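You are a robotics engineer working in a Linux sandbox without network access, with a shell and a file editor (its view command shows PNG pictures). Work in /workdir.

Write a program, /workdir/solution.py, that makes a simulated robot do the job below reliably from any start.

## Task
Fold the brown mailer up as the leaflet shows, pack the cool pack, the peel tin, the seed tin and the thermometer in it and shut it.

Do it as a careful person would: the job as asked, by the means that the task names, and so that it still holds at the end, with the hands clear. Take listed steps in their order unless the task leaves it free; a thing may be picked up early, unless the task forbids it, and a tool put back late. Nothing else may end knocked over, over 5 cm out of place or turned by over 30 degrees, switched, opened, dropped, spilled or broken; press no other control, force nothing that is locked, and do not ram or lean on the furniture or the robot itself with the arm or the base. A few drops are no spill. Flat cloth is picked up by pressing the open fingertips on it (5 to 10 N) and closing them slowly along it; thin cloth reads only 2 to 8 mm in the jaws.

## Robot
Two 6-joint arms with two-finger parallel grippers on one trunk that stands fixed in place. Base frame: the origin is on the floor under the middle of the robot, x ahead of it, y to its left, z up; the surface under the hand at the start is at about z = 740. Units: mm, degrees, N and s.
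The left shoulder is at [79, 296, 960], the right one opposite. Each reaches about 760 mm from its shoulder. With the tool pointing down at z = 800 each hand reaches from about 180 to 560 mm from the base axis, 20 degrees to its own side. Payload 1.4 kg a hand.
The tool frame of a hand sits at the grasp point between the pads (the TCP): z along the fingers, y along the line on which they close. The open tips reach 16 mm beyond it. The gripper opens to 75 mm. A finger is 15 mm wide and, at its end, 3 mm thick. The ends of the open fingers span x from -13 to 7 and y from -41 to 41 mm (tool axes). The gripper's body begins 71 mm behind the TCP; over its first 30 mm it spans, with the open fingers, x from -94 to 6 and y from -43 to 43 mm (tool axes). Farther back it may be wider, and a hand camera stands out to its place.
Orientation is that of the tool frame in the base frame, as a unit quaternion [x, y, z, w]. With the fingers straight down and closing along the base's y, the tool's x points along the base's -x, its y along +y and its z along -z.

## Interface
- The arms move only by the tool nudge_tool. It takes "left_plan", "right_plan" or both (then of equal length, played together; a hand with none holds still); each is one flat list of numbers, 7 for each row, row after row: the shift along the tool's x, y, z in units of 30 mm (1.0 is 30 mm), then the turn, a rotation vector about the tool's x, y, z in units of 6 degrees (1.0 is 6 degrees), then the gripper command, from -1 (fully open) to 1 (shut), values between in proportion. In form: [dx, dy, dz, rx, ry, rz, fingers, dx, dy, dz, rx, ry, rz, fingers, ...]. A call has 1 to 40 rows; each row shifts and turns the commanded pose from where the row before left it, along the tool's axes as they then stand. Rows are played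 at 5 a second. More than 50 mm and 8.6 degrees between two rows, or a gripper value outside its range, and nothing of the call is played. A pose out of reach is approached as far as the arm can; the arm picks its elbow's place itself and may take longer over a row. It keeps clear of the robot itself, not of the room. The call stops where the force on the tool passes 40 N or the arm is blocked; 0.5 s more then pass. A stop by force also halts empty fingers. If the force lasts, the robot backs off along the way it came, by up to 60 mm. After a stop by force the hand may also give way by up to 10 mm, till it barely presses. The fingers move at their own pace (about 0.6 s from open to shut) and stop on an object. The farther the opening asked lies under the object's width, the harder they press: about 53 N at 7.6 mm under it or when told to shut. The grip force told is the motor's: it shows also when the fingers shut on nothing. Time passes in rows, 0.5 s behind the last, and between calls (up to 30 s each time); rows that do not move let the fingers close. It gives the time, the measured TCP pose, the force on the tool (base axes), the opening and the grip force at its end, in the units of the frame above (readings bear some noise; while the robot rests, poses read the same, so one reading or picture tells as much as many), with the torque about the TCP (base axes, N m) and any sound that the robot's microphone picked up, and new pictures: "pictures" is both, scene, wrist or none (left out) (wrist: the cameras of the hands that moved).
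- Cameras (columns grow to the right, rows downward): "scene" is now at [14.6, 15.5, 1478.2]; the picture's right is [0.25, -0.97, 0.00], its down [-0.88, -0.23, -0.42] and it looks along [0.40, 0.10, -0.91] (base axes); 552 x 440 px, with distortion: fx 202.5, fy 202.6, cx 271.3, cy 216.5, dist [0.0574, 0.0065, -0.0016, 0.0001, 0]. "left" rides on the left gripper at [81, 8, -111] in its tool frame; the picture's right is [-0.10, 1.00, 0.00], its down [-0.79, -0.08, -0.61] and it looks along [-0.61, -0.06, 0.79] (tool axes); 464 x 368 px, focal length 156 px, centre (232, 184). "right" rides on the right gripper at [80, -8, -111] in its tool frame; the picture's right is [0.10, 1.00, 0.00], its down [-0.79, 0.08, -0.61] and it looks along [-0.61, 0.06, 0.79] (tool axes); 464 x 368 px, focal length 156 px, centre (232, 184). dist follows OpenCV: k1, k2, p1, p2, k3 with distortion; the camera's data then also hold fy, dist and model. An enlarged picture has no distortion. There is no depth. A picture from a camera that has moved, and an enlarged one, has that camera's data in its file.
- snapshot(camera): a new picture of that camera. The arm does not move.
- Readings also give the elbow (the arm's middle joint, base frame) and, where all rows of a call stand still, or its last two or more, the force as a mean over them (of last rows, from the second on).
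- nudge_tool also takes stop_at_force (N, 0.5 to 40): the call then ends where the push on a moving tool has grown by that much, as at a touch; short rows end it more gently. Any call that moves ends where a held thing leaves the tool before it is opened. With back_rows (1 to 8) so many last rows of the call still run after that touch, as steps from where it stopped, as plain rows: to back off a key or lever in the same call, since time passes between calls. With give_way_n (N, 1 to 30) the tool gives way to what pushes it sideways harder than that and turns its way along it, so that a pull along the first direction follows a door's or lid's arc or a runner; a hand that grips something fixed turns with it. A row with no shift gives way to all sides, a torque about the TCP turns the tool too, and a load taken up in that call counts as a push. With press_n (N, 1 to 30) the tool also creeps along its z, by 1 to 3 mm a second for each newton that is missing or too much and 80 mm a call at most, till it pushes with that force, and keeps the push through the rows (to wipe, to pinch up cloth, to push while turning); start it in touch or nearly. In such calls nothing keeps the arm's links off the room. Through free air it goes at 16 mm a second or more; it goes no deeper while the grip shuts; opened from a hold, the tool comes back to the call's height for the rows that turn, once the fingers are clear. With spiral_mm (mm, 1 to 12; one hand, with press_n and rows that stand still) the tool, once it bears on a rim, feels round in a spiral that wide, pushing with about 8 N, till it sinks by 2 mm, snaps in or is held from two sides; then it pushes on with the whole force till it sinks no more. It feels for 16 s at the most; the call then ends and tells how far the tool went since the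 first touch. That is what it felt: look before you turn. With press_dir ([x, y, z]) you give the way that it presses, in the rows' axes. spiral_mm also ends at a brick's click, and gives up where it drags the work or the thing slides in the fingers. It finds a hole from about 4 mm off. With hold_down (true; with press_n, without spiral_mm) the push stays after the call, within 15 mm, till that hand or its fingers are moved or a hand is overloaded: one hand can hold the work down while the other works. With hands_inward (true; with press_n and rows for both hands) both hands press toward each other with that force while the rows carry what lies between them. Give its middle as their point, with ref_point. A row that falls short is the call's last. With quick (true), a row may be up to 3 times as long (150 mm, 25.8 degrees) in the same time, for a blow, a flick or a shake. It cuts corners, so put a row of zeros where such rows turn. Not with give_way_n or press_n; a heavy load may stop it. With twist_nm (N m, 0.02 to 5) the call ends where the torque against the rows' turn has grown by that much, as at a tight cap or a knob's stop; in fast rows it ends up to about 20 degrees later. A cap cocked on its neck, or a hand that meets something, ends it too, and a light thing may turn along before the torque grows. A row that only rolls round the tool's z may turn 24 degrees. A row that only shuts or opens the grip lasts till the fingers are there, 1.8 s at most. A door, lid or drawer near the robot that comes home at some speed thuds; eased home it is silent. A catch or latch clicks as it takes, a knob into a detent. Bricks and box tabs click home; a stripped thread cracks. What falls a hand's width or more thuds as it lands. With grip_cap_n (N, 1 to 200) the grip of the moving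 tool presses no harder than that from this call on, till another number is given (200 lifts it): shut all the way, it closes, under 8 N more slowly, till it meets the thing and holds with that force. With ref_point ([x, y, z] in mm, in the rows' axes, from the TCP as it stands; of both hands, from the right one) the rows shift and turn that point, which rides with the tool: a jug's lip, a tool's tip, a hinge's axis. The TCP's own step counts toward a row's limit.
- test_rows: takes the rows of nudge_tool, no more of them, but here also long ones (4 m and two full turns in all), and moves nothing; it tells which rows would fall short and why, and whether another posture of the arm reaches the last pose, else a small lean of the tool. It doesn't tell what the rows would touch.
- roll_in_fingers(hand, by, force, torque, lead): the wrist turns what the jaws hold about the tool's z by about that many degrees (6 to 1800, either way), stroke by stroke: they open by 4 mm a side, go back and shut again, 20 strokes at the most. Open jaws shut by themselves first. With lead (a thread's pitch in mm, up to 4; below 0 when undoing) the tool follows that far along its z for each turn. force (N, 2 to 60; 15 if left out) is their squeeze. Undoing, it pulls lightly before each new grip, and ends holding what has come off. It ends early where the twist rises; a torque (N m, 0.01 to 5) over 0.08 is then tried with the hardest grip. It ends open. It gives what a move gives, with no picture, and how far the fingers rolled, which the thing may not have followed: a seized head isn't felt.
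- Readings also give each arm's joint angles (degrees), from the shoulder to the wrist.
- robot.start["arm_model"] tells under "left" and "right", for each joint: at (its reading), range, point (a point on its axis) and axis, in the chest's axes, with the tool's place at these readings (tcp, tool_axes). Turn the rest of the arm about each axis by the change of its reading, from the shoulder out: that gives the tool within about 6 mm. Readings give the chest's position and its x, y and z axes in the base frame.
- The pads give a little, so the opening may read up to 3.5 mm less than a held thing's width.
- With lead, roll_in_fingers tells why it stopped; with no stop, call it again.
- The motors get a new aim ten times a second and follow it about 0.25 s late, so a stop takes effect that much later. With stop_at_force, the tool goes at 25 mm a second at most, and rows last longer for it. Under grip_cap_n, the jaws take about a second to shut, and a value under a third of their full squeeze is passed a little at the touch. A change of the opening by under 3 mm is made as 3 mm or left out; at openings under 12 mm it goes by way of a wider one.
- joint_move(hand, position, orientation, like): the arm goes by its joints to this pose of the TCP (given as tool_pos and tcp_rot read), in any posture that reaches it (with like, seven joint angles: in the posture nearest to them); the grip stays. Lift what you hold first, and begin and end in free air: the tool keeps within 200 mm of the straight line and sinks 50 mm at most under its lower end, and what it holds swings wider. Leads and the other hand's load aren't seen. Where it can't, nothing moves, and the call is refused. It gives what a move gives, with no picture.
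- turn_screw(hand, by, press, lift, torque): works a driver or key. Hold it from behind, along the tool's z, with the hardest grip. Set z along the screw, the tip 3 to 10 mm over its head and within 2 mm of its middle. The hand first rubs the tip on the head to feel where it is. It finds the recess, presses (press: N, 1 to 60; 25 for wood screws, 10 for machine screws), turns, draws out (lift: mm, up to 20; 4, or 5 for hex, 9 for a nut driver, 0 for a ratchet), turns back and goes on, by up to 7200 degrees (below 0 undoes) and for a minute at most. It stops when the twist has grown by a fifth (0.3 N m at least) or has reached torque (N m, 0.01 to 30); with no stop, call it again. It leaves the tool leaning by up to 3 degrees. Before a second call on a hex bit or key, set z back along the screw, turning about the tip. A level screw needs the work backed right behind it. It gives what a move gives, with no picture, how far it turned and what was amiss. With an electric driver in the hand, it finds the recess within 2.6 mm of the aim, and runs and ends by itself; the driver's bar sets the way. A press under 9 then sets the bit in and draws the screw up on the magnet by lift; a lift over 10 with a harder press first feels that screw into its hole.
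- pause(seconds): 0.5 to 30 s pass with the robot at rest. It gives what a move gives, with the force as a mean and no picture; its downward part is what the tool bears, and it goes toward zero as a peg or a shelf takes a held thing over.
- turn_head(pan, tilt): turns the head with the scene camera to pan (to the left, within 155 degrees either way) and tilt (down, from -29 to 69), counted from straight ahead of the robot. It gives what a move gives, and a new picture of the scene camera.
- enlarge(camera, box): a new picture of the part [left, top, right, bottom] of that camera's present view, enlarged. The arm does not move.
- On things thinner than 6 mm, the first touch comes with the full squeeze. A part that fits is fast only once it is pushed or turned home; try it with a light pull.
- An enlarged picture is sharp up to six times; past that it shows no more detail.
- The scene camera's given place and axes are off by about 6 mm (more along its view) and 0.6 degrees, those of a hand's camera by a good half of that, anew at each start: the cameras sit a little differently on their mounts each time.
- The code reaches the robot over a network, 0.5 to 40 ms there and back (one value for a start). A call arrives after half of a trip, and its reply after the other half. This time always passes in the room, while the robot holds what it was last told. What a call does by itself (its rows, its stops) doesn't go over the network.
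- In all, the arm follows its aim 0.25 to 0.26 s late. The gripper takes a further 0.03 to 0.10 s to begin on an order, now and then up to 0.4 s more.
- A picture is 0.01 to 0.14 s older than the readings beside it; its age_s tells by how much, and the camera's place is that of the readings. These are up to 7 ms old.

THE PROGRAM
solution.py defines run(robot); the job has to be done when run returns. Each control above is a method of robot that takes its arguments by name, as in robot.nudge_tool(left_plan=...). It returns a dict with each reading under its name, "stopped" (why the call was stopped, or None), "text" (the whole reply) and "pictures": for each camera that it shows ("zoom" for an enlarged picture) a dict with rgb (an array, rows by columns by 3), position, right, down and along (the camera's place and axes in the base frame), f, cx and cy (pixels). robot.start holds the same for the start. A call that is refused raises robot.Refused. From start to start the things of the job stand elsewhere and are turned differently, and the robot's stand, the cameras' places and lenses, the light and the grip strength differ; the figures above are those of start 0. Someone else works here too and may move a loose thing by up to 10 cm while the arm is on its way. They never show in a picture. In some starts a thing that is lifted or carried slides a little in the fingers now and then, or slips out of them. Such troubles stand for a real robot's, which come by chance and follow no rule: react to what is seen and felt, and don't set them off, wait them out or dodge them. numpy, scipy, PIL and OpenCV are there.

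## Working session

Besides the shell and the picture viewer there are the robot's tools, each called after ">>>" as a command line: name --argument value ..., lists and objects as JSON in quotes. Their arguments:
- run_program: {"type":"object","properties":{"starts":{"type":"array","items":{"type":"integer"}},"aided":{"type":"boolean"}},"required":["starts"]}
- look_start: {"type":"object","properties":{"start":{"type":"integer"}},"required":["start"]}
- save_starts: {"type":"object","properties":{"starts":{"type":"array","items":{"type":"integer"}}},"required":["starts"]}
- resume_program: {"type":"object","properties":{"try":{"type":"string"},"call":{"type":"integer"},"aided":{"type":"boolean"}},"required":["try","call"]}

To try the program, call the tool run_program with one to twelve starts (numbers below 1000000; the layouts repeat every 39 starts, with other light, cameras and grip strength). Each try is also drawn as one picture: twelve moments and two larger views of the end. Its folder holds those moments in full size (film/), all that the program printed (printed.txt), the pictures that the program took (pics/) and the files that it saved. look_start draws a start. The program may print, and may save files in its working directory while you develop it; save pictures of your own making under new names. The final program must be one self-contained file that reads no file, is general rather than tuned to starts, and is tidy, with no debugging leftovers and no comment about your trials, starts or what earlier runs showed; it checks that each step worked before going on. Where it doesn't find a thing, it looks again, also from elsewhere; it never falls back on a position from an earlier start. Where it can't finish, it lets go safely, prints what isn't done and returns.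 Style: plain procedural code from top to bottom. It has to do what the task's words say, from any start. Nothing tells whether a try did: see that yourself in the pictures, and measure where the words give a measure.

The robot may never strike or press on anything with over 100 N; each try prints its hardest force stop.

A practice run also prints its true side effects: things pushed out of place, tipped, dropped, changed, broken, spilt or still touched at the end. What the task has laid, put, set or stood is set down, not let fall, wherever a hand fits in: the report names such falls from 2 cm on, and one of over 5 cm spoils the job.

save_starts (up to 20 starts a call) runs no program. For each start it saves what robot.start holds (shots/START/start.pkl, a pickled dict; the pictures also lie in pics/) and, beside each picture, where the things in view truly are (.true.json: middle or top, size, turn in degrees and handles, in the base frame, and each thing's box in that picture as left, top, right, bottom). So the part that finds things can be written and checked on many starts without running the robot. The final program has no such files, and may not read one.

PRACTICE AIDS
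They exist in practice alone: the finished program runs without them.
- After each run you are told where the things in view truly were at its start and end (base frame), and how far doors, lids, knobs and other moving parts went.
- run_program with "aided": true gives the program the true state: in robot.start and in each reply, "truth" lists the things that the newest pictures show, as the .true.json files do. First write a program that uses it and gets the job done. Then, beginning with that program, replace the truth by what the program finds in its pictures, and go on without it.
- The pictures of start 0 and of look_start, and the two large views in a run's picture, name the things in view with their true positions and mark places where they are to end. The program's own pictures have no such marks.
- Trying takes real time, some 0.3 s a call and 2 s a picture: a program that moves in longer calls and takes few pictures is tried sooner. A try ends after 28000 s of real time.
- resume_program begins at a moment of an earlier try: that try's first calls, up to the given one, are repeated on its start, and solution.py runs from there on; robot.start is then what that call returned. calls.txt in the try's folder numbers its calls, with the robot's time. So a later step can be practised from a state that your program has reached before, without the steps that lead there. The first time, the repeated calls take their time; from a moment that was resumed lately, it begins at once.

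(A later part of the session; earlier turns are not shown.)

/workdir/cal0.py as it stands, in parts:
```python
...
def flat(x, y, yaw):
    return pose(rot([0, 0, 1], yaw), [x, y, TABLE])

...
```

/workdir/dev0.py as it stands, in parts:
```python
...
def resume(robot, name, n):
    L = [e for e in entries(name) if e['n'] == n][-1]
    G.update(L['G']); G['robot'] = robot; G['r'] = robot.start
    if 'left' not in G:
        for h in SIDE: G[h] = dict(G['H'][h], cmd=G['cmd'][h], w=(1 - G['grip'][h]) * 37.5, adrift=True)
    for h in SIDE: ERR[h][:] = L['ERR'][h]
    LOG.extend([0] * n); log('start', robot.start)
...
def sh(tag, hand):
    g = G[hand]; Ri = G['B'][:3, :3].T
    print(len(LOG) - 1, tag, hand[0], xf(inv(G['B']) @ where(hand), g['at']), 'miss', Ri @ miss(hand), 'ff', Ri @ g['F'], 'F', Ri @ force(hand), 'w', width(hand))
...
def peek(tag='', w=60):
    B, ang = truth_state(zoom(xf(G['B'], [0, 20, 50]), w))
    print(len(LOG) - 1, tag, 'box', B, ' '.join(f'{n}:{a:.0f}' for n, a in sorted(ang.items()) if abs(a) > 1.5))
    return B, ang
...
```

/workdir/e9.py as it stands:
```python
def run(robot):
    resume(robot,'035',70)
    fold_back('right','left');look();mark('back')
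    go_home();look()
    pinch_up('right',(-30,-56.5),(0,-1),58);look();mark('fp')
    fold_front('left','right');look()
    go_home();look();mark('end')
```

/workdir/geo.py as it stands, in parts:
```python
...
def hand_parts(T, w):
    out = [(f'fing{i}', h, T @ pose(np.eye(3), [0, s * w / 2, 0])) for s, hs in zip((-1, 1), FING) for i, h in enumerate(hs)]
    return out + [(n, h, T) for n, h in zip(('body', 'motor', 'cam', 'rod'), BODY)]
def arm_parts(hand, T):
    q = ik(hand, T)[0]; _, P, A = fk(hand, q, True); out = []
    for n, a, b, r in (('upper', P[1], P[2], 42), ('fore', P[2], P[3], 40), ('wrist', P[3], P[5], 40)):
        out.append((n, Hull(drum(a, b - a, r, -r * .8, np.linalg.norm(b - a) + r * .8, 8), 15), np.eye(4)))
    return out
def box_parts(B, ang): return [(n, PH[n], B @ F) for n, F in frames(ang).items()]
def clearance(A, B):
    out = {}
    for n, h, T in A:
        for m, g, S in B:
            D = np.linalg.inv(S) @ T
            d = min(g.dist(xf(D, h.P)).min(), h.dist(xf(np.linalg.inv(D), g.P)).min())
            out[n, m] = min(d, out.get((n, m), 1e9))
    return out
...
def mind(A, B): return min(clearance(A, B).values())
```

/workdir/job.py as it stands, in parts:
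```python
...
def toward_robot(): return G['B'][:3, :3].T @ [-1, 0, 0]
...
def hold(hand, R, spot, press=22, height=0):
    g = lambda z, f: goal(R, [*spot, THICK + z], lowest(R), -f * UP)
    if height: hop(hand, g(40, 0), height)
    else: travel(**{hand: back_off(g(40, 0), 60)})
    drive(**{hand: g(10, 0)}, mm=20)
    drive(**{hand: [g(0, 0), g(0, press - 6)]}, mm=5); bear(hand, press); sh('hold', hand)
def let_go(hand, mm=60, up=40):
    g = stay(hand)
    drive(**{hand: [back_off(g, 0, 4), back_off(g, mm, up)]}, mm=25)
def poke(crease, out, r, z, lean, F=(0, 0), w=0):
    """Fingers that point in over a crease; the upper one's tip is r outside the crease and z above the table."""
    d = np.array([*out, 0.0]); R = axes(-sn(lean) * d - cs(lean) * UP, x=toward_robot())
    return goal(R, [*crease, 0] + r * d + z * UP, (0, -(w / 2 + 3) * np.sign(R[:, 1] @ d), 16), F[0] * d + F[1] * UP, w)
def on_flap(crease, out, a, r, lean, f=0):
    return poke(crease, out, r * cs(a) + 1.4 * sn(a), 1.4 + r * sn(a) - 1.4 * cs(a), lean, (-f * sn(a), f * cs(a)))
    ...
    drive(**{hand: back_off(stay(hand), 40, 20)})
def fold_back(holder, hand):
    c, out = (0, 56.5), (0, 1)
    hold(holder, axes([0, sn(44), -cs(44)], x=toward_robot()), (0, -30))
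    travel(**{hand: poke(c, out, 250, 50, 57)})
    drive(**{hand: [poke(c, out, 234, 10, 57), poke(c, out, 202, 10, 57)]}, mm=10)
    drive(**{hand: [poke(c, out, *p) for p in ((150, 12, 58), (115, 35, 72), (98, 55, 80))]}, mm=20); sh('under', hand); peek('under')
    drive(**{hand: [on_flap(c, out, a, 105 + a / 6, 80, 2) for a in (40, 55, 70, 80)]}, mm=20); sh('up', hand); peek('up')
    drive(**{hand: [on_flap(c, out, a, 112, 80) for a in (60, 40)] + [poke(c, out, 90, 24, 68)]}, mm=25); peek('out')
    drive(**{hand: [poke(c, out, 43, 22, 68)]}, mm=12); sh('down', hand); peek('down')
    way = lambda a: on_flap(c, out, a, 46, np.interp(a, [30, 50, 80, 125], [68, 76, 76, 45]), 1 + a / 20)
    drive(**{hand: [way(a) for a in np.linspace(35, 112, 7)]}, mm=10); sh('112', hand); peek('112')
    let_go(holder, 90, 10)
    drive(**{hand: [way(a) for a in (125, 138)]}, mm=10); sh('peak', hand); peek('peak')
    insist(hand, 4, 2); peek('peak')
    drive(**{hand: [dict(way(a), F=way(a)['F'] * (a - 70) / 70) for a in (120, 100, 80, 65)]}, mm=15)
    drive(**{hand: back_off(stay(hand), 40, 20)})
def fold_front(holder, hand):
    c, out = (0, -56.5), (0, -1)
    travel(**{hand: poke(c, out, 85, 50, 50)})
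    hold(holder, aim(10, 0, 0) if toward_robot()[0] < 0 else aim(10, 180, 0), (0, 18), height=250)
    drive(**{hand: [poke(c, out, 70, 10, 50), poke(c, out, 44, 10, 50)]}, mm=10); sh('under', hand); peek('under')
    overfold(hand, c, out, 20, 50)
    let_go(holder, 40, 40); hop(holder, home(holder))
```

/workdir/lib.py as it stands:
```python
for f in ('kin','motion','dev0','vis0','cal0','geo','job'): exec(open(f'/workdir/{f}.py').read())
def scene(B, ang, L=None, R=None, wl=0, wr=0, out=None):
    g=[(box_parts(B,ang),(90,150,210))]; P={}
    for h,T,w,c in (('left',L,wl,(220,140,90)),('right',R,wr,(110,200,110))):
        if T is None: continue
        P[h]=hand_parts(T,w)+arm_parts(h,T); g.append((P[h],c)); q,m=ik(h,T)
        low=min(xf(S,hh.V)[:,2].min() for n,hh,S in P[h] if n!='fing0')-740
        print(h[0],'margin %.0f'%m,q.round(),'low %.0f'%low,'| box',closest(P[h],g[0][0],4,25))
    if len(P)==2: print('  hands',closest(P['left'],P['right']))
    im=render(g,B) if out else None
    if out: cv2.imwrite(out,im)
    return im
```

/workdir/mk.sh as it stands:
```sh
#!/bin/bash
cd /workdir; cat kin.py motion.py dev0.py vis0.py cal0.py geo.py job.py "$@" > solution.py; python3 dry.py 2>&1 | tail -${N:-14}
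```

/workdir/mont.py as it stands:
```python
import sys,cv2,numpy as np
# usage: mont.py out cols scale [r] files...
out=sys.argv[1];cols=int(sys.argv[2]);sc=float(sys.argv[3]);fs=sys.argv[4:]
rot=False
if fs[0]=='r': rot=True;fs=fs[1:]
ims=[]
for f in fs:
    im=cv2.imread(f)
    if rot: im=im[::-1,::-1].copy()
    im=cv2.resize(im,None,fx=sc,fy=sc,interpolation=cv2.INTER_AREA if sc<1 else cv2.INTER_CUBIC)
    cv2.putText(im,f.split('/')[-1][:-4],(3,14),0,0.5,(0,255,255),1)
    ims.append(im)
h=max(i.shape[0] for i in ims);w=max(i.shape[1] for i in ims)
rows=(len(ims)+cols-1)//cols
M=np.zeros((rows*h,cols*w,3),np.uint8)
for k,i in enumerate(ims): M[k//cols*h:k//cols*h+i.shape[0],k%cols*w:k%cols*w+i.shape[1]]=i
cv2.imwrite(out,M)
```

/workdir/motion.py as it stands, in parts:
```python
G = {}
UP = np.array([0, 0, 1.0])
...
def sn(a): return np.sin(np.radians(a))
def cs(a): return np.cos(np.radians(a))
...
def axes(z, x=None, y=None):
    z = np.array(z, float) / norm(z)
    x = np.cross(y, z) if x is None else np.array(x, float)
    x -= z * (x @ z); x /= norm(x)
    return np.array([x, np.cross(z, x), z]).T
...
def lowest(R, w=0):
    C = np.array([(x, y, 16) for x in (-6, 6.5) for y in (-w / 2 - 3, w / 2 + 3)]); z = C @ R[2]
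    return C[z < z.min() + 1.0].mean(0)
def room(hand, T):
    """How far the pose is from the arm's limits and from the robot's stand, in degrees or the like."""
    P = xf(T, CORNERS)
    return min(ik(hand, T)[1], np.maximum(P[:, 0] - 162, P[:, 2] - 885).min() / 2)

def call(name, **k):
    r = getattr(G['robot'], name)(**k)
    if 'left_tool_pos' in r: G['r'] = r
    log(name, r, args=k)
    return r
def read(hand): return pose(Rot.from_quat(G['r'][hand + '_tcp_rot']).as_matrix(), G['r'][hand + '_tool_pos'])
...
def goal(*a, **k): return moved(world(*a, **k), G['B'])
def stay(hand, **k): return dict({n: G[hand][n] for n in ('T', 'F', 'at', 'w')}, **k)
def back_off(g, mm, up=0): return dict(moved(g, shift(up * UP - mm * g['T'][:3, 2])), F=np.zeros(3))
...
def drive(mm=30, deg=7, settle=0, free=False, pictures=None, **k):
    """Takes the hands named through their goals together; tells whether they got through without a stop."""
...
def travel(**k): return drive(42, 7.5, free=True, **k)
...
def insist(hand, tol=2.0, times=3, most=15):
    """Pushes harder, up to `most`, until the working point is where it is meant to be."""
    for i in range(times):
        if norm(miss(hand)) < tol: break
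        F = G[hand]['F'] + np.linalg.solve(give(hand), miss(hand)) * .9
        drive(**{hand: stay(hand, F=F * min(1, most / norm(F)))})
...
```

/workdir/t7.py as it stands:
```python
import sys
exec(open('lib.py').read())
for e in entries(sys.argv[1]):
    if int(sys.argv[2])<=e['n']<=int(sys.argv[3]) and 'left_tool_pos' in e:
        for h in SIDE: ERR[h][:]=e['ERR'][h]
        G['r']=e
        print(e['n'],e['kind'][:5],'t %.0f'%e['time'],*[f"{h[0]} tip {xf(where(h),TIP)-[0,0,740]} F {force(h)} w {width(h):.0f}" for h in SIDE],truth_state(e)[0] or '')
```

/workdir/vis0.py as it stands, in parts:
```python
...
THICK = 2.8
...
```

```bash
cd /workdir/runs/037_start24 && python3 ../../mont.py ../../tmp/m.png 3 0.9 L079_zoom.png L081_zoom.png L083_zoom.png L085_zoom.png L087_zoom.png L090_zoom.png; cd ../..; python3 t7.py 037 70 90
```

```text
70 start t 123 l tip [336.3 187.4  62.9] F [-0.7  1.  -3.1] w 65 r tip [ 293.9 -308.9  150.1] F [1.2 0.1 0.2] w 0 (345.0, -57.0, 742.0, 0.0, 0)
71 nudge t 125 l tip [334.4 188.2  64.2] F [-0.1  0.1 -1.8] w 65 r tip [ 355.2 -131.8   85.8] F [-4.   0.5  0.5] w 0 (345.0, -57.0, 742.0, 0.0, 0)
72 nudge t 127 l tip [334.5 188.2  64.3] F [ 0.5  0.1 -2.4] w 65 r tip [348.  -88.8  14.6] F [-1.  -0.1  2.5] w 0 (345.0, -57.0, 742.0, 0.0, 0)
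73 nudge t 128 l tip [334.6 188.1  64.4] F [ 0.  -0.3 -2.1] w 65 r tip [349.4 -89.8   0.8] F [ 0.8 -3.3 12.3] w 0 (345.0, -57.0, 741.0, 0.0, 0)
74 nudge t 129 l tip [334.7 188.1  64.4] F [ 0.8 -0.8 -1.4] w 65 r tip [349.1 -89.2   0.2] F [-0.6 -4.7 16.9] w 0 (345.0, -57.0, 741.0, 0.0, 0)
75 nudge t 130 l tip [334.7 188.   64.4] F [-0.1 -0.5 -2.2] w 65 r tip [348.4 -87.6  -0.2] F [-0.5 -5.7 18.9] w 0 (345.0, -57.0, 741.0, 0.0, 0)
76 nudge t 133 l tip [328.2 248.2  45.5] F [-1.2 -1.5  1.5] w 0 r tip [348.5 -87.3  -0.1] F [-1.7 -5.2 18.5] w 0 (345.0, -57.0, 741.0, 0.0, 0)
77 nudge t 136 l tip [331.9 200.5   6.4] F [ 2.3  4.1 -2.7] w 0 r tip [348.4 -87.1  -0.1] F [-1.3 -5.4 17.1] w 0 (345.0, -57.0, 741.0, 0.0, 0)
78 nudge t 138 l tip [335.8  94.3  45.4] F [-0.6  3.   1.2] w 0 r tip [348.1 -86.1   0.1] F [-0.4 -4.7 17.5] w 0 (347.0, -77.0, 741.0, 1.0, 0)
80 nudge t 140 l tip [341.7  18.  115.3] F [-1.4  1.6 -4.6] w 0 r tip [348.2 -86.1   0.1] F [ 1.4 -4.1 15.9] w 0 (347.0, -77.0, 741.0, 1.0, 0)
82 nudge t 142 l tip [342.7  85.8  25. ] F [-2.4 -0.3  2.9] w 0 r tip [348.2 -86.    0.1] F [ 0.3 -4.1 15.4] w 0 (347.0, -77.0, 741.0, 1.0, 0)
84 nudge t 143 l tip [340.4  40.5  17.3] F [1.1 1.4 3.2] w 0 r tip [348.2 -86.    0.1] F [ 1.2 -4.4 15.1] w 0 (347.0, -77.0, 741.0, 1.0, 0)
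86 nudge t 146 l tip [348.1 -26.4  52.8] F [-0.8  2.7 -2.1] w 0 r tip [348.2 -85.9   0.1] F [-1.3 -3.8 15.4] w 0 (347.0, -77.0, 741.0, 1.0, 0)
88 nudge t 148 l tip [346.1 -20.4  42.7] F [-1.3  1.2 -2. ] w 0 r tip [ 361.4 -150.3   72.3] F [ 0.9  0.1 -2.1] w 0 (346.0, -125.0, 742.0, -2.0, 0)
89 nudge t 150 l tip [348.2 -36.2  26.9] F [-3.7  3.5  3. ] w 0 r tip [ 357.1 -151.1   73.2] F [ 1.4 -0.2 -3. ] w 0 (345.0, -157.0, 742.0, -5.0, 0)
```

View /workdir/tmp/m.png

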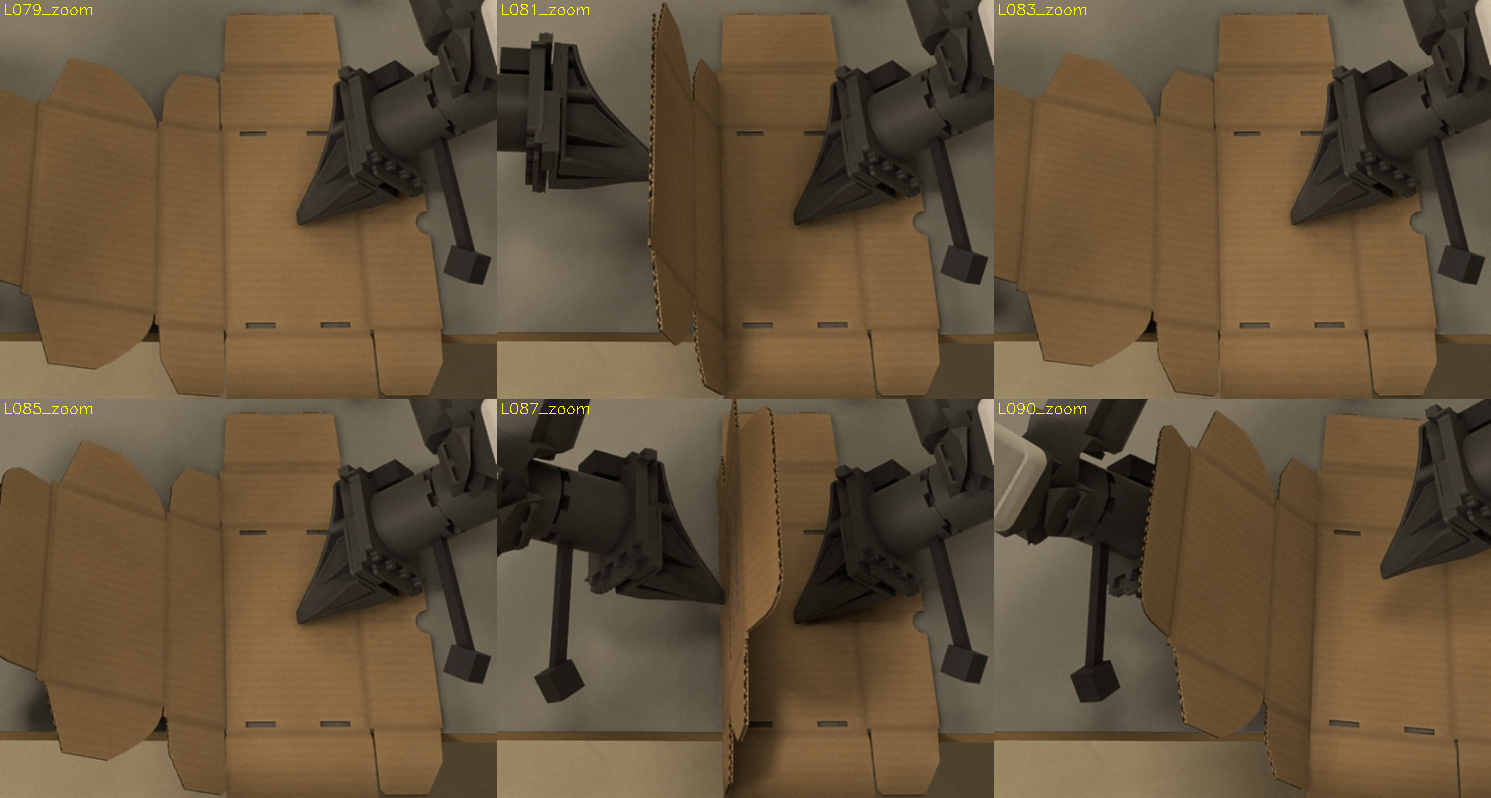

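```bash
cd /workdir
python3 - <<'E'
s=open('job.py').read()
s=s.replace("x=toward_robot()), (0, -30))","x=toward_robot()), (0, -20))")
s=s.replace("((150, 12, 58), (115, 35, 72), (98, 55, 80))","((198, 25, 68), (192, 55, 78), (170, 100, 80), (135, 118, 80), (85, 85, 80))")
s=s.replace("for a in (40, 55, 70, 80)]","for a in (55, 70, 80)]").replace("np.linspace(35, 112, 7)","np.linspace(35, 118, 7)").replace("for a in (125, 138)]","for a in (128, 138)]")
open('job.py','w').write(s)
E
./mk.sh e9.py
```

```text
!! 82 {'leftlow': (5, 'body')}
dry run ok, calls 122
```

>>> resume_program --try "035_start24" --call 70 --aided true

```text
start 24: the program ran to its end; ended at 208 s after 58 calls; force stops 0; side effects: none; picture: runs/038_start24/film.png
truly, at the start (base frame, mm): brown mailer middle [415.0, -8.0, 741.0], turned -72.0 degrees; cool pack middle [483.0, 480.0, 749.0], turned -146.0 degrees; brown mailer inside top [419.0, -6.0, 743.0], turned -72.0 degrees; peel tin middle [507.0, 230.0, 749.0], turned -20.0 degrees; seed tin middle [605.0, -152.0, 749.0], turned -138.0 degrees; thermometer middle [508.0, -346.0, 748.0], turned -20.0 degrees; brown mailer right front ear middle [372.0, -143.0, 741.0], turned to -0.0 degrees (shut 90.0, open 0.0); brown mailer left inner wall middle [357.0, 170.0, 741.0], turned to 0.0 degrees (shut 90.0, open 0.0); brown mailer right inner wall middle [474.0, -185.0, 741.0], turned to 0.0 degrees (shut 90.0, open 0.0); brown mailer right wall top middle [464.0, -155.0, 741.0], turned to 0.0 degrees (shut 90.0, open 0.0); brown mailer left wall top middle [367.0, 139.0, 741.0], turned to 0.0 degrees (shut 90.0, open 0.0); brown mailer right outer wall middle [454.0, -124.0, 741.0], turned to -0.0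 degrees (shut 90.0, open 0.0)
truly, at the end (base frame, mm): brown mailer middle [345.0, -125.0, 741.0], turned 0.0 degrees; cool pack middle [483.0, 480.0, 749.0], turned -146.0 degrees; brown mailer inside top [345.0, -121.0, 743.0], turned 0.0 degrees; peel tin middle [488.0, 257.0, 749.0], turned -55.0 degrees; seed tin middle [605.0, -152.0, 749.0], turned -138.0 degrees; thermometer middle [508.0, -346.0, 748.0], turned -20.0 degrees; brown mailer front wall middle [346.0, -190.0, 769.0], turned to 72.3 degrees (shut 90.0, open 0.0); brown mailer left front ear middle [231.0, -191.0, 768.0], turned to -0.9 degrees (shut 90.0, open 0.0); brown mailer right front ear middle [460.0, -190.0, 768.0], turned to -0.9 degrees (shut 90.0, open 0.0); brown mailer left outer wall middle [223.0, -125.0, 741.0], turned to -0.5 degrees (shut 90.0, open 0.0); brown mailer left wall top middle [190.0, -125.0, 741.0], turned to -0.2 degrees (shut 90.0, open 0.0); brown mailer left inner wall middle [159.0, -126.0, 741.0], turned to 0.1 degrees (shut 90.0, open 0.0); brown mailer tuck flap middle [345.0, 19.0, 907.0], turned to 22.0 degrees (shut 90.0, open 0.0); brown mailer right outer wall middle [468.0, -125.0, 742.0], turned to 0.0 degrees (shut 90.0, open 0.0); brown mailer back wall middle [345.0, -47.0, 762.0], turned to 43.5 degrees (shut 90.0, open 0.0); brown mailer left back ear middle [230.0, -49.0, 761.0], turned to 0.4 degrees (shut 90.0, open 0.0)
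truly, parts that move: brown mailer right front ear turns from 90 (shut) to 0 (open) degrees: -0 at the start, -5.5 to 0.4 on the way, -0.9 at the end; brown mailer left inner wall turns from 90 (shut) to 0 (open) degrees: 0 at the start, 0 to 0.2 on the way, 0.1 at the end; brown mailer right inner wall turns from 90 (shut) to 0 (open) degrees: 0 at the start, 0 to 0 on the way, -0 at the end; brown mailer right wall top turns from 90 (shut) to 0 (open) degrees: 0 at the start, 0 to 0.2 on the way, 0.1 at the end; brown mailer left wall top turns from 90 (shut) to 0 (open) degrees: 0 at the start, -0.2 to 0 on the way, -0.2 at the end; brown mailer right outer wall turns from 90 (shut) to 0 (open) degrees: -0 at the start, -0 to 0.3 on the way, 0 at the end; brown mailer tuck flap turns from 90 (shut) to 0 (open) degrees: 23 at the start, 22 to 23.4 on the way, 22 at the end; brown mailer lid turns from 90 (shut) to 0 (open) degrees: 0 at the start, 0 to 52.6 on the way, 22.5 at the end
75 hold r [ -4.3 -19.9  -2.2] miss [ 4.3 -0.1 -1. ] ff [  0.   0. -16.] F [-1.1 -6.  19. ] w 0.0
78 under l [ -7.7 142.2  82.1] miss [ 7.7 -0.7  2.9] ff [0. 0. 0.] F [-0.7  1.9  2.5] w 0.0
79 under box (345.0, -57.0, 741.0, 0.0, 0) back:18 lid:48 tuck:22
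80 up l [ -3.5  77.9 118.6] miss [ 3.5  0.6 -0.9] ff [ 0.  -2.   0.3] F [-2.7  3.2 -0.1] w 0.0
81 up box (345.0, -57.0, 741.0, 0.0, 0) back:50 lid:52 tuck:22
83 out box (345.0, -57.0, 741.0, 0.0, 0) back:19 lid:24 tuck:22
84 down l [ -2.8 100.9  19.9] miss [ 2.8 -1.4  2.1] ff [0. 0. 0.] F [-1.3  2.2  3.1] w 0.0
85 down box (345.0, -58.0, 741.0, 0.0, 0) back:26 lid:23 tuck:22
86 112 l [ 2.2 26.9 51.9] miss [-2.2  9.3 -9.3] ff [ 0.  -6.1 -3.2] F [0.4 1.7 0.5] w 0.0
87 112 box (345.0, -57.0, 741.0, 0.0, 0) back:120 lid:22 tuck:22
89 peak l [ 2.  19.5 30.5] miss [-2.   3.8  2.7] ff [ 0.  -5.3 -5.9] F [-3.6  2.9  2.6] w 0.0
90 peak box (346.0, -116.0, 741.0, 1.0, 0) back:57 lid:23 tuck:22
93 peak box (346.0, -116.0, 741.0, 1.0, 0) back:57 lid:23 tuck:22
96  box (346.0, -116.0, 741.0, 1.0, 0) back:57 lid:23 tuck:22
MARK back 96
98  box (346.0, -116.0, 741.0, 1.0, 0) back:57 lid:23 tuck:22
   shut 55.4 19.9
   tilt 7 55.4 18.9
   tilt 27.0 54.3 14.8
   tilt 45 53.6 14.2
106 pinched box (346.0, -119.0, 741.0, 1.0, 0) back:43 front:49 lid:23
110  box (345.0, -125.0, 741.0, 0.0, 0) back:44 front:15 lid:22
MARK fp 110
115 hold l [-0.4 18.9  1. ] miss [ 0.4 -0.9  1.8] ff [  0.   0. -16.] F [-2.1  3.8 21.2] w 0.0
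116 under r [  -1.4 -102.7    8.2] miss [1.4 2.2 1.8] ff [0. 0. 0.] F [ 3.  -4.2 -2.6] w 0.0
117 under box (345.0, -125.0, 741.0, 0.0, 0) back:44 front:21 lid:22
118 peak r [ -3.9 -24.7  32.7] miss [3.9 0.3 1.7] ff [ 0.   5.4 -5.6] F [-2.4 -5.9  8.6] w 0.0
120 peak box (345.0, -125.0, 741.0, 0.0, 0) back:44 fearL:-6 fearR:-6 front:138 lid:22
126  box (345.0, -125.0, 741.0, 0.0, 0) back:44 front:72
128  box (345.0, -125.0, 741.0, 0.0, 0) back:44 front:72 tuck:22
MARK end 128
```

```bash
cd /workdir
cat > t8.py <<'E'
exec(open('lib.py').read())
G['B']=flat(345,-57,0)
for v in (-20,-38,-50):
  for lean in (44,50):
    R=axes([0,sn(lean),-cs(lean)],x=toward_robot()); T=goal(R,[0,v,THICK],lowest(R))['T']
    print(v,lean,[round(mind(hand_parts(T,0)+arm_parts('right',T),box_parts(G['B'],dict(back=a,lid=l,tuck=22))[3:5])) for l in (0,10) for a in (120,130,138)])
E
python3 t8.py
```

```text
-20 44 [28, 8, -15, 15, -13, -21]
-20 50 [36, 16, 1, 25, 3, -26]
-38 44 [41, 19, -3, 26, 0, -24]
-38 50 [48, 30, 8, 35, 9, -15]
-50 44 [48, 24, 3, 34, 5, -15]
-50 50 [55, 36, 11, 41, 12, -7]
```

```bash
cd /workdir && python3 - <<'E'
s=open('job.py').read()
old=s[s.index("def fold_back"):s.index("def fold_front")]
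new='''def fold_back(holder, hand):
    c, out = (0, 56.5), (0, 1)
    hold(holder, axes([0, sn(48), -cs(48)], x=toward_robot()), (0, -36))
    travel(**{hand: poke(c, out, 250, 50, 57)})
    drive(**{hand: [poke(c, out, 234, 10, 57), poke(c, out, 202, 10, 57), poke(c, out, 198, 25, 68)]}, mm=10)
    drive(**{hand: [on_flap(c, out, a, r, 80) for a, r in ((16, 198), (33, 198), (52, 198))]}, mm=20); peek('first')
    drive(**{hand: [on_flap(c, out, a, r, 80) for a, r in ((35, 195), (33, 150), (32, 110))]}, mm=20); sh('under', hand); peek('under')
    drive(**{hand: [on_flap(c, out, a, 105 + a / 6, 80, 2) for a in (45, 60, 70, 80)]}, mm=20); sh('up', hand); peek('up')
    drive(**{hand: [on_flap(c, out, a, 112, 80) for a in (60, 40)] + [poke(c, out, 90, 24, 68)]}, mm=25); peek('out')
    drive(**{hand: [poke(c, out, 43, 22, 68)]}, mm=12); sh('down', hand); peek('down')
    way = lambda a: on_flap(c, out, a, 50 - a / 20, np.interp(a, [30, 50, 80, 125], [68, 76, 76, 45]), 1 + a / 25)
    drive(**{hand: [way(a) for a in np.linspace(35, 112, 7)]}, mm=10); sh('112', hand); peek('112')
    drive(**{hand: [way(a) for a in (125, 138)]}, mm=10); sh('peak', hand); peek('peak')
    insist(hand, 4, 2); peek('peak')
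    drive(**{hand: [dict(way(a), F=way(a)['F'] * (a - 70) / 70) for a in (120, 100, 80, 65)]}, mm=15)
    drive(**{hand: back_off(stay(hand), 40, 20)})
    let_go(holder)
'''
s=s.replace(old,new)
open('job.py','w').write(s)
E
./mk.sh e9.py
```

```text
!! 84 {'leftlow': (5, 'body')}
dry run ok, calls 124
```

>>> resume_program --try "035_start24" --call 70 --aided true

```text
start 24: the program ran to its end; ended at 207 s after 57 calls; force stops 0; side effects: none; picture: runs/039_start24/film.png
truly, at the start (base frame, mm): brown mailer middle [415.0, -8.0, 741.0], turned -72.0 degrees; cool pack middle [483.0, 480.0, 749.0], turned -146.0 degrees; brown mailer inside top [419.0, -6.0, 743.0], turned -72.0 degrees; peel tin middle [507.0, 230.0, 749.0], turned -20.0 degrees; seed tin middle [605.0, -152.0, 749.0], turned -138.0 degrees; thermometer middle [508.0, -346.0, 748.0], turned -20.0 degrees; brown mailer right front ear middle [372.0, -143.0, 741.0], turned to -0.0 degrees (shut 90.0, open 0.0); brown mailer left inner wall middle [357.0, 170.0, 741.0], turned to 0.0 degrees (shut 90.0, open 0.0); brown mailer right inner wall middle [474.0, -185.0, 741.0], turned to 0.0 degrees (shut 90.0, open 0.0); brown mailer right wall top middle [464.0, -155.0, 741.0], turned to 0.0 degrees (shut 90.0, open 0.0); brown mailer left wall top middle [367.0, 139.0, 741.0], turned to 0.0 degrees (shut 90.0, open 0.0); brown mailer right outer wall middle [454.0, -124.0, 741.0], turned to -0.0 degrees (shut 90.0, open 0.0)
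truly, at the end (base frame, mm): brown mailer middle [345.0, -63.0, 741.0], turned -1.0 degrees; cool pack middle [483.0, 480.0, 749.0], turned -146.0 degrees; brown mailer inside top [345.0, -59.0, 743.0], turned -1.0 degrees; peel tin middle [488.0, 257.0, 749.0], turned -55.0 degrees; seed tin middle [605.0, -152.0, 749.0], turned -138.0 degrees; thermometer middle [508.0, -346.0, 748.0], turned -20.0 degrees; brown mailer tuck flap middle [347.0, 102.0, 899.0], turned to 22.5 degrees (shut 90.0, open 0.0); brown mailer front wall middle [345.0, -130.0, 768.0], turned to 68.3 degrees (shut 90.0, open 0.0); brown mailer left front ear middle [230.0, -129.0, 767.0], turned to -1.2 degrees (shut 90.0, open 0.0); brown mailer left lid wing middle [243.0, 64.0, 831.0], turned to 0.7 degrees (shut 90.0, open 0.0); brown mailer lid middle [347.0, 63.0, 831.0], turned to 1.6 degrees (shut 90.0, open 0.0); brown mailer right front ear middle [460.0, -132.0, 767.0], turned to -1.2 degrees (shut 90.0, open 0.0); brown mailer left outer wall middle [223.0, -62.0, 741.0], turned to -0.4 degrees (shut 90.0, open 0.0); brown mailer right lid wing middle [450.0, 62.0, 831.0], turned to 0.5 degrees (shut 90.0, open 0.0); brown mailer left wall top middle [191.0, -62.0, 741.0], turned to -0.3 degrees (shut 90.0, open 0.0); brown mailer left inner wall middle [159.0, -62.0, 741.0], turned to 0.1 degrees (shut 90.0, open 0.0)
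truly, parts that move: brown mailer right front ear turns from 90 (shut) to 0 (open) degrees: -0 at the start, -1.5 to 0.4 on the way, -1.2 at the end; brown mailer left inner wall turns from 90 (shut) to 0 (open) degrees: 0 at the start, 0 to 0.1 on the way, 0.1 at the end; brown mailer right inner wall turns from 90 (shut) to 0 (open) degrees: 0 at the start, -0.1 to 0 on the way, -0.1 at the end; brown mailer right wall top turns from 90 (shut) to 0 (open) degrees: 0 at the start, 0 to 0.2 on the way, 0.1 at the end; brown mailer left wall top turns from 90 (shut) to 0 (open) degrees: 0 at the start, -0.3 to 0 on the way, -0.3 at the end; brown mailer right outer wall turns from 90 (shut) to 0 (open) degrees: -0 at the start, -0 to 0.9 on the way, 0 at the end; brown mailer tuck flap turns from 90 (shut) to 0 (open) degrees: 23 at the start, 22.5 to 27.9 on the way, 22.5 at the end; brown mailer lid turns from 90 (shut) to 0 (open) degrees: 0 at the start, 0 to 12.3 on the way, 1.6 at the end
75 hold r [ -4.4 -34.4  -2.6] miss [ 4.4 -1.6 -2.5] ff [  0.   0. -16.] F [-1.8 -4.7 18.2] w 0.0
79 first box (345.0, -57.0, 741.0, 0.0, 0) back:39 lid:12 tuck:28
80 under l [ -3.5 151.2  55.3] miss [ 3.5 -0.6  3.2] ff [0. 0. 0.] F [-1.6  2.6  2.4] w 0.0
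81 under box (345.0, -58.0, 741.0, 0.0, 0) back:28 lid:6 tuck:23
82 up l [ -1.7  77.2 116.1] miss [1.7 1.2 1.6] ff [ 0.  -2.   0.3] F [-1.6  1.  -4.3] w 0.0
83 up box (345.0, -58.0, 741.0, 0.0, 0) back:75 lid:8 tuck:23
85 out box (345.0, -58.0, 741.0, 0.0, 0) back:31 lid:3 tuck:22
86 down l [-1.  99.2 20.5] miss [1.  0.3 1.5] ff [0. 0. 0.] F [-2.5  2.4  3.8] w 0.0
87 down box (345.0, -58.0, 741.0, 0.0, 0) back:38 lid:3
88 112 l [ 2.3 36.7 47.4] miss [-2.3  4.5 -4.3] ff [-0.  -5.1 -2.1] F [ 0.2  1.8 -2.4] w 0.0
89 112 box (345.0, -58.0, 741.0, 0.0, 0) back:111 lid:2
90 peak l [ 0.  22.  32.9] miss [-0.   3.4 -1.7] ff [ 0.  -4.4 -4.8] F [-3.1  6.6  8. ] w 0.0
91 peak box (345.0, -58.0, 741.0, 0.0, 0) back:137 bearL:-3 bearR:-3 lid:2 tuck:22
92 peak box (345.0, -58.0, 741.0, 0.0, 0) back:137 bearL:-3 bearR:-3 lid:2 tuck:22
96  box (345.0, -58.0, 741.0, 0.0, 0) back:64 lid:2 tuck:22
MARK back 96
98  box (345.0, -58.0, 741.0, 0.0, 0) lid:2 tuck:22
   shut 55.1 17.7
   tilt 7 55.1 18.3
   tilt 27.0 51.2 13.3
   tilt 45 51.2 14.4
106 pinched box (345.0, -61.0, 741.0, 1.0, 0) back:51 front:50
110  box (345.0, -64.0, 741.0, -1.0, 0) back:51 front:16 lid:2
MARK fp 110
115 hold l [ 0.4 18.8  0.5] miss [-0.4 -0.8  2.3] ff [  0.   0. -16.] F [-2.1  1.9 22.8] w 0.0
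116 under r [  -3.2 -107.     7.2] miss [3.2 6.5 2.8] ff [0. 0. 0.] F [  2.2 -11.8  -0.2] w 0.0
117 under box (345.0, -64.0, 741.0, -1.0, 0) back:51 front:13 lid:2
118 peak r [ -3.7 -24.8  33.2] miss [3.7 0.4 1.1] ff [ 0.   5.4 -5.6] F [-0.2 -4.9  8.2] w 0.0
119 peak box (345.0, -63.0, 741.0, -1.0, 0) back:51 front:136 lid:2
125  box (345.0, -63.0, 741.0, -1.0, 0) back:51 front:68 tuck:22
127  box (345.0, -63.0, 741.0, -1.0, 0) front:68 lid:2 tuck:22
MARK end 127
```

```bash
cd /workdir
cat > e9.py <<'E'
def run(robot):
    resume(robot,'039',118)
    c,out=(0,-56.5),(0,-1);hand='right'
    way = lambda a: on_flap(c, out, a, 46, np.interp(a, [60, 110], [50, 40]), 1 + a / 20)
    for t in (3,10,30):
        call('pause',seconds=t);peek('held')
        drive(**{hand: [dict(way(a), F=way(a)['F'] * (a - 70) / 70) for a in (120, 100, 80, 65)]}, mm=15);peek('rel')
        call('pause',seconds=10);peek('later')
        drive(**{hand: [way(a) for a in np.linspace(70, 136, 6)]}, mm=10); sh('peak', hand)
    for f in (14,20,26):
        drive(**{hand: on_flap(c,out,145,50,35,f)},mm=10); sh('peak', hand)
        call('pause',seconds=3);peek('held')
        drive(**{hand: [dict(way(a), F=way(a)['F'] * (a - 70) / 70) for a in (120, 100, 80, 65)]}, mm=15);peek('rel')
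        drive(**{hand: [way(a) for a in np.linspace(70, 136, 6)]}, mm=10)
E
./mk.sh e9.py
```

```text
!! 140 {'hands': (0, ('body', 'body'), 0)}
!! 146 {'hands': (-1, ('body', 'body'), 1)}
!! 149 {'hands': (9, ('body', 'body'), 0)}
!! 152 {'hands': (-2, ('body', 'body'), 2)}
!! 155 {'hands': (5, ('body', 'body'), 0)}
dry run ok, calls 157
```

>>> resume_program --try "039_start24" --call 118 --aided true

```text
start 24: the program ran to its end; ended at 314 s after 39 calls; force stops 0; side effects: post box is still touched; post box front is still touched; picture: runs/040_start24/film.png
truly, at the start (base frame, mm): brown mailer middle [415.0, -8.0, 741.0], turned -72.0 degrees; cool pack middle [483.0, 480.0, 749.0], turned -146.0 degrees; brown mailer inside top [419.0, -6.0, 743.0], turned -72.0 degrees; peel tin middle [507.0, 230.0, 749.0], turned -20.0 degrees; seed tin middle [605.0, -152.0, 749.0], turned -138.0 degrees; thermometer middle [508.0, -346.0, 748.0], turned -20.0 degrees; brown mailer right front ear middle [372.0, -143.0, 741.0], turned to -0.0 degrees (shut 90.0, open 0.0); brown mailer left inner wall middle [357.0, 170.0, 741.0], turned to 0.0 degrees (shut 90.0, open 0.0); brown mailer right inner wall middle [474.0, -185.0, 741.0], turned to 0.0 degrees (shut 90.0, open 0.0); brown mailer right wall top middle [464.0, -155.0, 741.0], turned to 0.0 degrees (shut 90.0, open 0.0); brown mailer left wall top middle [367.0, 139.0, 741.0], turned to 0.0 degrees (shut 90.0, open 0.0); brown mailer right outer wall middle [454.0, -124.0, 741.0], turned to -0.0 degrees (shut 90.0, open 0.0)
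truly, at the end (base frame, mm): brown mailer middle [345.0, -63.0, 741.0], turned -1.0 degrees; cool pack middle [483.0, 480.0, 749.0], turned -146.0 degrees; brown mailer inside top [345.0, -59.0, 743.0], turned -1.0 degrees; peel tin middle [488.0, 257.0, 749.0], turned -55.0 degrees; seed tin middle [605.0, -152.0, 749.0], turned -138.0 degrees; thermometer middle [508.0, -346.0, 748.0], turned -20.0 degrees; brown mailer front wall middle [345.0, -98.0, 761.0], turned to 137.1 degrees (shut 90.0, open 0.0); brown mailer back wall middle [346.0, 12.0, 764.0], turned to 51.3 degrees (shut 90.0, open 0.0); brown mailer left front ear middle [231.0, -103.0, 766.0], turned to -17.0 degrees (shut 90.0, open 0.0); brown mailer right front ear middle [459.0, -105.0, 766.0], turned to -17.0 degrees (shut 90.0, open 0.0); brown mailer right outer wall middle [468.0, -64.0, 742.0], turned to 0.0 degrees (shut 90.0, open 0.0); brown mailer right back ear middle [461.0, 10.0, 763.0], turned to -0.9 degrees (shut 90.0, open 0.0); brown mailer lid middle [347.0, 63.0, 831.0], turned to 1.6 degrees (shut 90.0, open 0.0); brown mailer left outer wall middle [223.0, -61.0, 741.0], turned to -0.4 degrees (shut 90.0, open 0.0); brown mailer left back ear middle [231.0, 13.0, 763.0], turned to -0.9 degrees (shut 90.0, open 0.0); brown mailer right wall top middle [500.0, -64.0, 742.0], turned to 0.1 degrees (shut 90.0, open 0.0)
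truly, parts that move: brown mailer right front ear turns from 90 (shut) to 0 (open) degrees: -0 at the start, -37 to 0.4 on the way, -17 at the end; brown mailer left inner wall turns from 90 (shut) to 0 (open) degrees: 0 at the start, 0 to 0.1 on the way, 0.1 at the end; brown mailer right inner wall turns from 90 (shut) to 0 (open) degrees: 0 at the start, -0.1 to 0 on the way, -0.1 at the end; brown mailer right wall top turns from 90 (shut) to 0 (open) degrees: 0 at the start, 0 to 0.2 on the way, 0.1 at the end; brown mailer left wall top turns from 90 (shut) to 0 (open) degrees: 0 at the start, -0.3 to 0 on the way, -0.3 at the end; brown mailer right outer wall turns from 90 (shut) to 0 (open) degrees: -0 at the start, -0 to 0.9 on the way, 0 at the end; brown mailer tuck flap turns from 90 (shut) to 0 (open) degrees: 23 at the start, 22.5 to 27.9 on the way, 22.5 at the end; brown mailer lid turns from 90 (shut) to 0 (open) degrees: 0 at the start, 0 to 12.3 on the way, 1.6 at the end
120 held box (345.0, -63.0, 741.0, -1.0, 0) back:51 fearL:-3 fearR:-3 front:136 lid:2
122 rel box (345.0, -63.0, 741.0, -1.0, 0) back:51 front:77 lid:2
124 later box (345.0, -63.0, 741.0, -1.0, 0) back:51 front:77 lid:2
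125 peak r [ -2.  -21.6  34.9] miss [ 2.  -2.8 -0.5] ff [ 0.   5.4 -5.6] F [-1.1 -4.9  7.8] w 0.0
127 held box (345.0, -63.0, 741.0, -1.0, 0) back:51 fearL:-6 fearR:-6 front:138 lid:2
129 rel box (345.0, -63.0, 741.0, -1.0, 0) back:51 front:82 lid:2
131 later box (345.0, -63.0, 741.0, -1.0, 0) back:51 front:82 lid:2
132 peak r [ -2.8 -21.7  35.1] miss [ 2.8 -2.7 -0.8] ff [ 0.   5.4 -5.6] F [-3.7 -4.7  6.3] w 0.0
134 held box (345.0, -63.0, 741.0, -1.0, 0) back:51 fearL:-6 fearR:-6 front:138 lid:2
136 rel box (345.0, -63.0, 741.0, -1.0, 0) back:51 front:82 lid:2
138 later box (345.0, -63.0, 741.0, -1.0, 0) back:51 front:82 lid:2
139 peak r [ -2.4 -20.9  37. ] miss [ 2.4 -3.5 -2.6] ff [ 0.   5.4 -5.6] F [-3.5 -3.4  6.4] w 0.0
140 peak r [ -3.4 -15.2  32.6] miss [ 3.4 -1.2 -1.4] ff [ -0.    8.  -11.5] F [  1.2 -10.1  10.4] w 0.0
142 held box (345.0, -63.0, 741.0, -1.0, 0) back:51 fearL:-22 fearR:-22 front:144 lid:2
144 rel box (345.0, -63.0, 741.0, -1.0, 0) back:51 fearL:-8 fearR:-8 front:85 lid:2
146 peak r [ -3.2 -14.2  30.2] miss [ 3.2 -2.2  1. ] ff [ -0.   11.5 -16.4] F [-0.8 -9.5 10.8] w 0.0
148 held box (345.0, -63.0, 741.0, -1.0, 0) back:51 fearL:-28 fearR:-28 front:147 lid:2
150 rel box (345.0, -63.0, 741.0, -1.0, 0) back:51 fearL:-12 fearR:-12 front:87 lid:2
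152 peak r [ -3.8 -12.9  28.8] miss [ 3.8 -3.4  2.4] ff [ -0.   14.9 -21.3] F [-0.8 -8.8 12.9] w 0.0
154 held box (345.0, -63.0, 741.0, -1.0, 0) back:51 fearL:-37 fearR:-37 front:149 lid:2
156 rel box (345.0, -63.0, 741.0, -1.0, 0) back:51 fearL:-17 fearR:-17 front:88 lid:2
```

```bash
cd /workdir
cat > t8.py <<'E'
exec(open('lib.py').read())
G['B']=flat(365,0,-90)
def ear_goal(s,e,a,r=35,z=27,lean=55,yaw=15):
    # s: side (+1 u), e: +1 back / -1 front
    c=np.array([90*s,56.5*e,0]); d=np.array([s*cs(a),-e*sn(a),0]); n=np.array([s*sn(a),e*cs(a),0])
    zt=np.array([-s*sn(lean)*cs(yaw),sn(lean)*sn(yaw),-cs(lean)])
    R=axes(zt,x=[0,-1,0])
    return goal(R,c+r*d+7.5*n+z*UP)
for s,h in ((1,'right'),(-1,'left')):
  n='R' if s>0 else 'L'
  for e,nm in ((1,'bear'),(-1,'fear')):
    for lean,yaw in ((55,0),(55,15),(65,15),(55,25)):
      out=[]
      for a in (-25,0,45,90,120,155):
        g=ear_goal(s,e,a,lean=lean,yaw=yaw); ang=dict(back=85,front=85,tuck=22); ang[nm+n]=max(a,-8)
        if e<0: ang['bear'+n]=92
        c=clearance(hand_parts(g['T'],0),box_parts(G['B'],ang)); own=min(v for k,v in c.items() if k[1]==nm+n); c={k:v for k,v in c.items() if k[1]!=nm+n}; k=min(c,key=c.get)
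        out.append(f"{a}: m{room(h,g['T']):.0f} o{own:.0f} {k[1]}{c[k]:.0f}")
      print(h[0],nm,lean,yaw,' | '.join(out))
E
python3 t8.py
```

```text
r bear 55 0 -25: m33 o3 wingR16 | 0: m33 o-2 outerR18 | 45: m33 o-1 wingR17 | 90: m34 o4 wingR3 | 120: m34 o3 wingR-10 | 155: m35 o-4 wingR-21
r bear 55 15 -25: m37 o-2 wingR15 | 0: m37 o-2 outerR16 | 45: m38 o-1 outerR19 | 90: m39 o3 wingR6 | 120: m41 o4 wingR-7 | 155: m42 o-1 wingR-20
r bear 65 15 -25: m28 o-2 innerR11 | 0: m27 o-2 innerR12 | 45: m28 o-1 innerR14 | 90: m30 o3 innerR15 | 120: m32 o4 wingR5 | 155: m34 o1 wingR-6
r bear 55 25 -25: m43 o-3 wingR13 | 0: m43 o-2 outerR15 | 45: m41 o-1 outerR20 | 90: m37 o2 wingR9 | 120: m38 o4 wingR-3 | 155: m42 o3 wingR-18
r fear 55 0 -25: m14 o-3 outerR20 | 0: m21 o-2 outerR18 | 45: m33 o-1 wingR17 | 90: m34 o4 wingR3 | 120: m35 o3 wingR-8 | 155: m36 o2 wingR3
r fear 55 15 -25: m-0 o-2 outerR20 | 0: m7 o-2 outerR18 | 45: m20 o-0 outerR17 | 90: m28 o3 wingR12 | 120: m27 o2 wingR8 | 155: m21 o1 wingR8
r fear 65 15 -25: m-2 o-2 innerR16 | 0: m5 o-2 innerR15 | 45: m19 o0 innerR13 | 90: m26 o3 innerR12 | 120: m26 o2 wingR11 | 155: m20 o1 front7
r fear 55 25 -25: m-8 o-2 outerR20 | 0: m-1 o-2 outerR18 | 45: m12 o0 outerR18 | 90: m20 o2 outerR15 | 120: m20 o1 bearR15 | 155: m13 o1 front2
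l bear 55 0 -25: m33 o3 wingL16 | 0: m33 o-2 outerL18 | 45: m33 o-1 wingL17 | 90: m34 o4 wingL3 | 120: m34 o3 wingL-10 | 155: m35 o-4 wingL-21
l bear 55 15 -25: m37 o-2 wingL15 | 0: m37 o-2 outerL16 | 45: m38 o-1 outerL19 | 90: m39 o3 wingL6 | 120: m41 o4 wingL-7 | 155: m42 o-1 wingL-20
l bear 65 15 -25: m28 o-2 innerL11 | 0: m27 o-2 innerL12 | 45: m28 o-1 innerL14 | 90: m30 o3 innerL15 | 120: m32 o4 wingL5 | 155: m34 o1 wingL-6
l bear 55 25 -25: m43 o-3 wingL13 | 0: m43 o-2 outerL15 | 45: m41 o-1 outerL20 | 90: m37 o2 wingL9 | 120: m38 o4 wingL-3 | 155: m42 o3 wingL-18
l fear 55 0 -25: m14 o-3 outerL20 | 0: m21 o-2 outerL18 | 45: m33 o-1 wingL17 | 90: m34 o4 wingL3 | 120: m35 o3 wingL-8 | 155: m36 o2 wingL3
l fear 55 15 -25: m-0 o-2 outerL20 | 0: m7 o-2 outerL18 | 45: m20 o-0 outerL17 | 90: m28 o3 wingL12 | 120: m27 o2 wingL8 | 155: m21 o1 wingL8
l fear 65 15 -25: m-2 o-2 innerL16 | 0: m5 o-2 innerL15 | 45: m19 o0 innerL13 | 90: m26 o3 innerL12 | 120: m26 o2 wingL11 | 155: m20 o1 front7
l fear 55 25 -25: m-8 o-2 outerL20 | 0: m-1 o-2 outerL18 | 45: m12 o0 outerL18 | 90: m20 o2 outerL15 | 120: m20 o1 bearL15 | 155: m13 o1 front2
```

```bash
cd /workdir && cat > t8.py <<'E'
exec(open('lib.py').read())
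G['B']=flat(365,0,-90)
def ear_goal(s,e,a,r=35,z=27,lean=55,yaw=15):
    c=np.array([90*s,56.5*e,0]); d=np.array([s*cs(a),-e*sn(a),0]); n=np.array([s*sn(a),e*cs(a),0])
    zt=np.array([-s*sn(lean)*cs(yaw),sn(lean)*sn(yaw),-cs(lean)])
    R=axes(zt,x=[0,-1,0])
    return goal(R,c+r*d+7.5*n+z*UP)
for s,h in ((1,'right'),):
  n='R' if s>0 else 'L'
  for e,nm in ((1,'bear'),(-1,'fear')):
    for lean,yaw in ((45,0),(45,15),(55,5),(55,15),(60,25),(60,35)):
      out=[]
      for a in (-25,0,45,90,120,155):
        g=ear_goal(s,e,a,lean=lean,yaw=yaw); ang=dict(back=85,front=85,tuck=12,lid=-22); ang[nm+n]=max(a,-8)
        if e<0: ang['bear'+n]=92
        c=clearance(hand_parts(g['T'],0),box_parts(G['B'],ang)); own=min(v for k,v in c.items() if k[1]==nm+n); c={k:v for k,v in c.items() if k[1]!=nm+n}; k=min(c,key=c.get)
        out.append(f"{a}: m{room(h,g['T']):.0f} o{own:.0f} {k[1]}{c[k]:.0f}")
      print(h[0],nm,lean,yaw,' | '.join(out))
E
python3 t8.py
```

```text
r bear 45 0 -25: m43 o3 wingR6 | 0: m43 o-2 wingR11 | 45: m43 o-1 wingR7 | 90: m44 o4 wingR-9 | 120: m45 o2 wingR-22 | 155: m45 o-3 wingR-22
r bear 45 15 -25: m47 o-1 wingR6 | 0: m47 o-2 wingR13 | 45: m47 o-1 wingR11 | 90: m49 o3 wingR-3 | 120: m50 o3 wingR-12 | 155: m51 o-4 wingR-22
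r bear 55 5 -25: m34 o1 wingR17 | 0: m34 o-2 outerR17 | 45: m34 o-1 wingR19 | 90: m35 o4 wingR3 | 120: m36 o3 wingR-10 | 155: m37 o-4 wingR-22
r bear 55 15 -25: m37 o-2 outerR17 | 0: m37 o-2 outerR16 | 45: m38 o-1 outerR19 | 90: m39 o3 wingR10 | 120: m41 o4 wingR-4 | 155: m42 o-1 wingR-18
r bear 60 25 -25: m39 o-4 innerR18 | 0: m38 o-3 outerR17 | 45: m39 o-1 outerR20 | 90: m36 o2 base16 | 120: m36 o5 wingR10 | 155: m40 o3 wingR-6
r bear 60 35 -25: m42 o-3 outerR18 | 0: m38 o-2 outerR15 | 45: m32 o-1 outerR20 | 90: m28 o2 base16 | 120: m29 o5 outerR18 | 155: m32 o4 wingR5
r fear 45 0 -25: m14 o-3 outerR20 | 0: m21 o-2 outerR18 | 45: m34 o-1 outerR17 | 90: m42 o4 wingR3 | 120: m42 o2 wingR2 | 155: m36 o1 wingR4
r fear 45 15 -25: m1 o-3 outerR20 | 0: m8 o-2 outerR18 | 45: m22 o-1 outerR17 | 90: m30 o3 base16 | 120: m29 o1 wingR11 | 155: m23 o1 front9
r fear 55 5 -25: m9 o-2 outerR20 | 0: m16 o-2 outerR18 | 45: m29 o-1 outerR17 | 90: m35 o4 wingR13 | 120: m37 o2 wingR5 | 155: m30 o1 bearR7
r fear 55 15 -25: m-0 o-2 outerR20 | 0: m7 o-2 outerR18 | 45: m20 o-0 outerR17 | 90: m28 o3 outerR16 | 120: m27 o2 bearR11 | 155: m21 o1 front8
r fear 60 25 -25: m-9 o-1 outerR21 | 0: m-2 o-3 outerR18 | 45: m11 o1 outerR18 | 90: m19 o2 innerR16 | 120: m18 o1 front15 | 155: m12 o1 front2
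r fear 60 35 -25: m-16 o3 outerR21 | 0: m-9 o-2 outerR19 | 45: m5 o1 outerR18 | 90: m12 o2 outerR16 | 120: m12 o1 front10 | 155: m6 o-4 front-4
```

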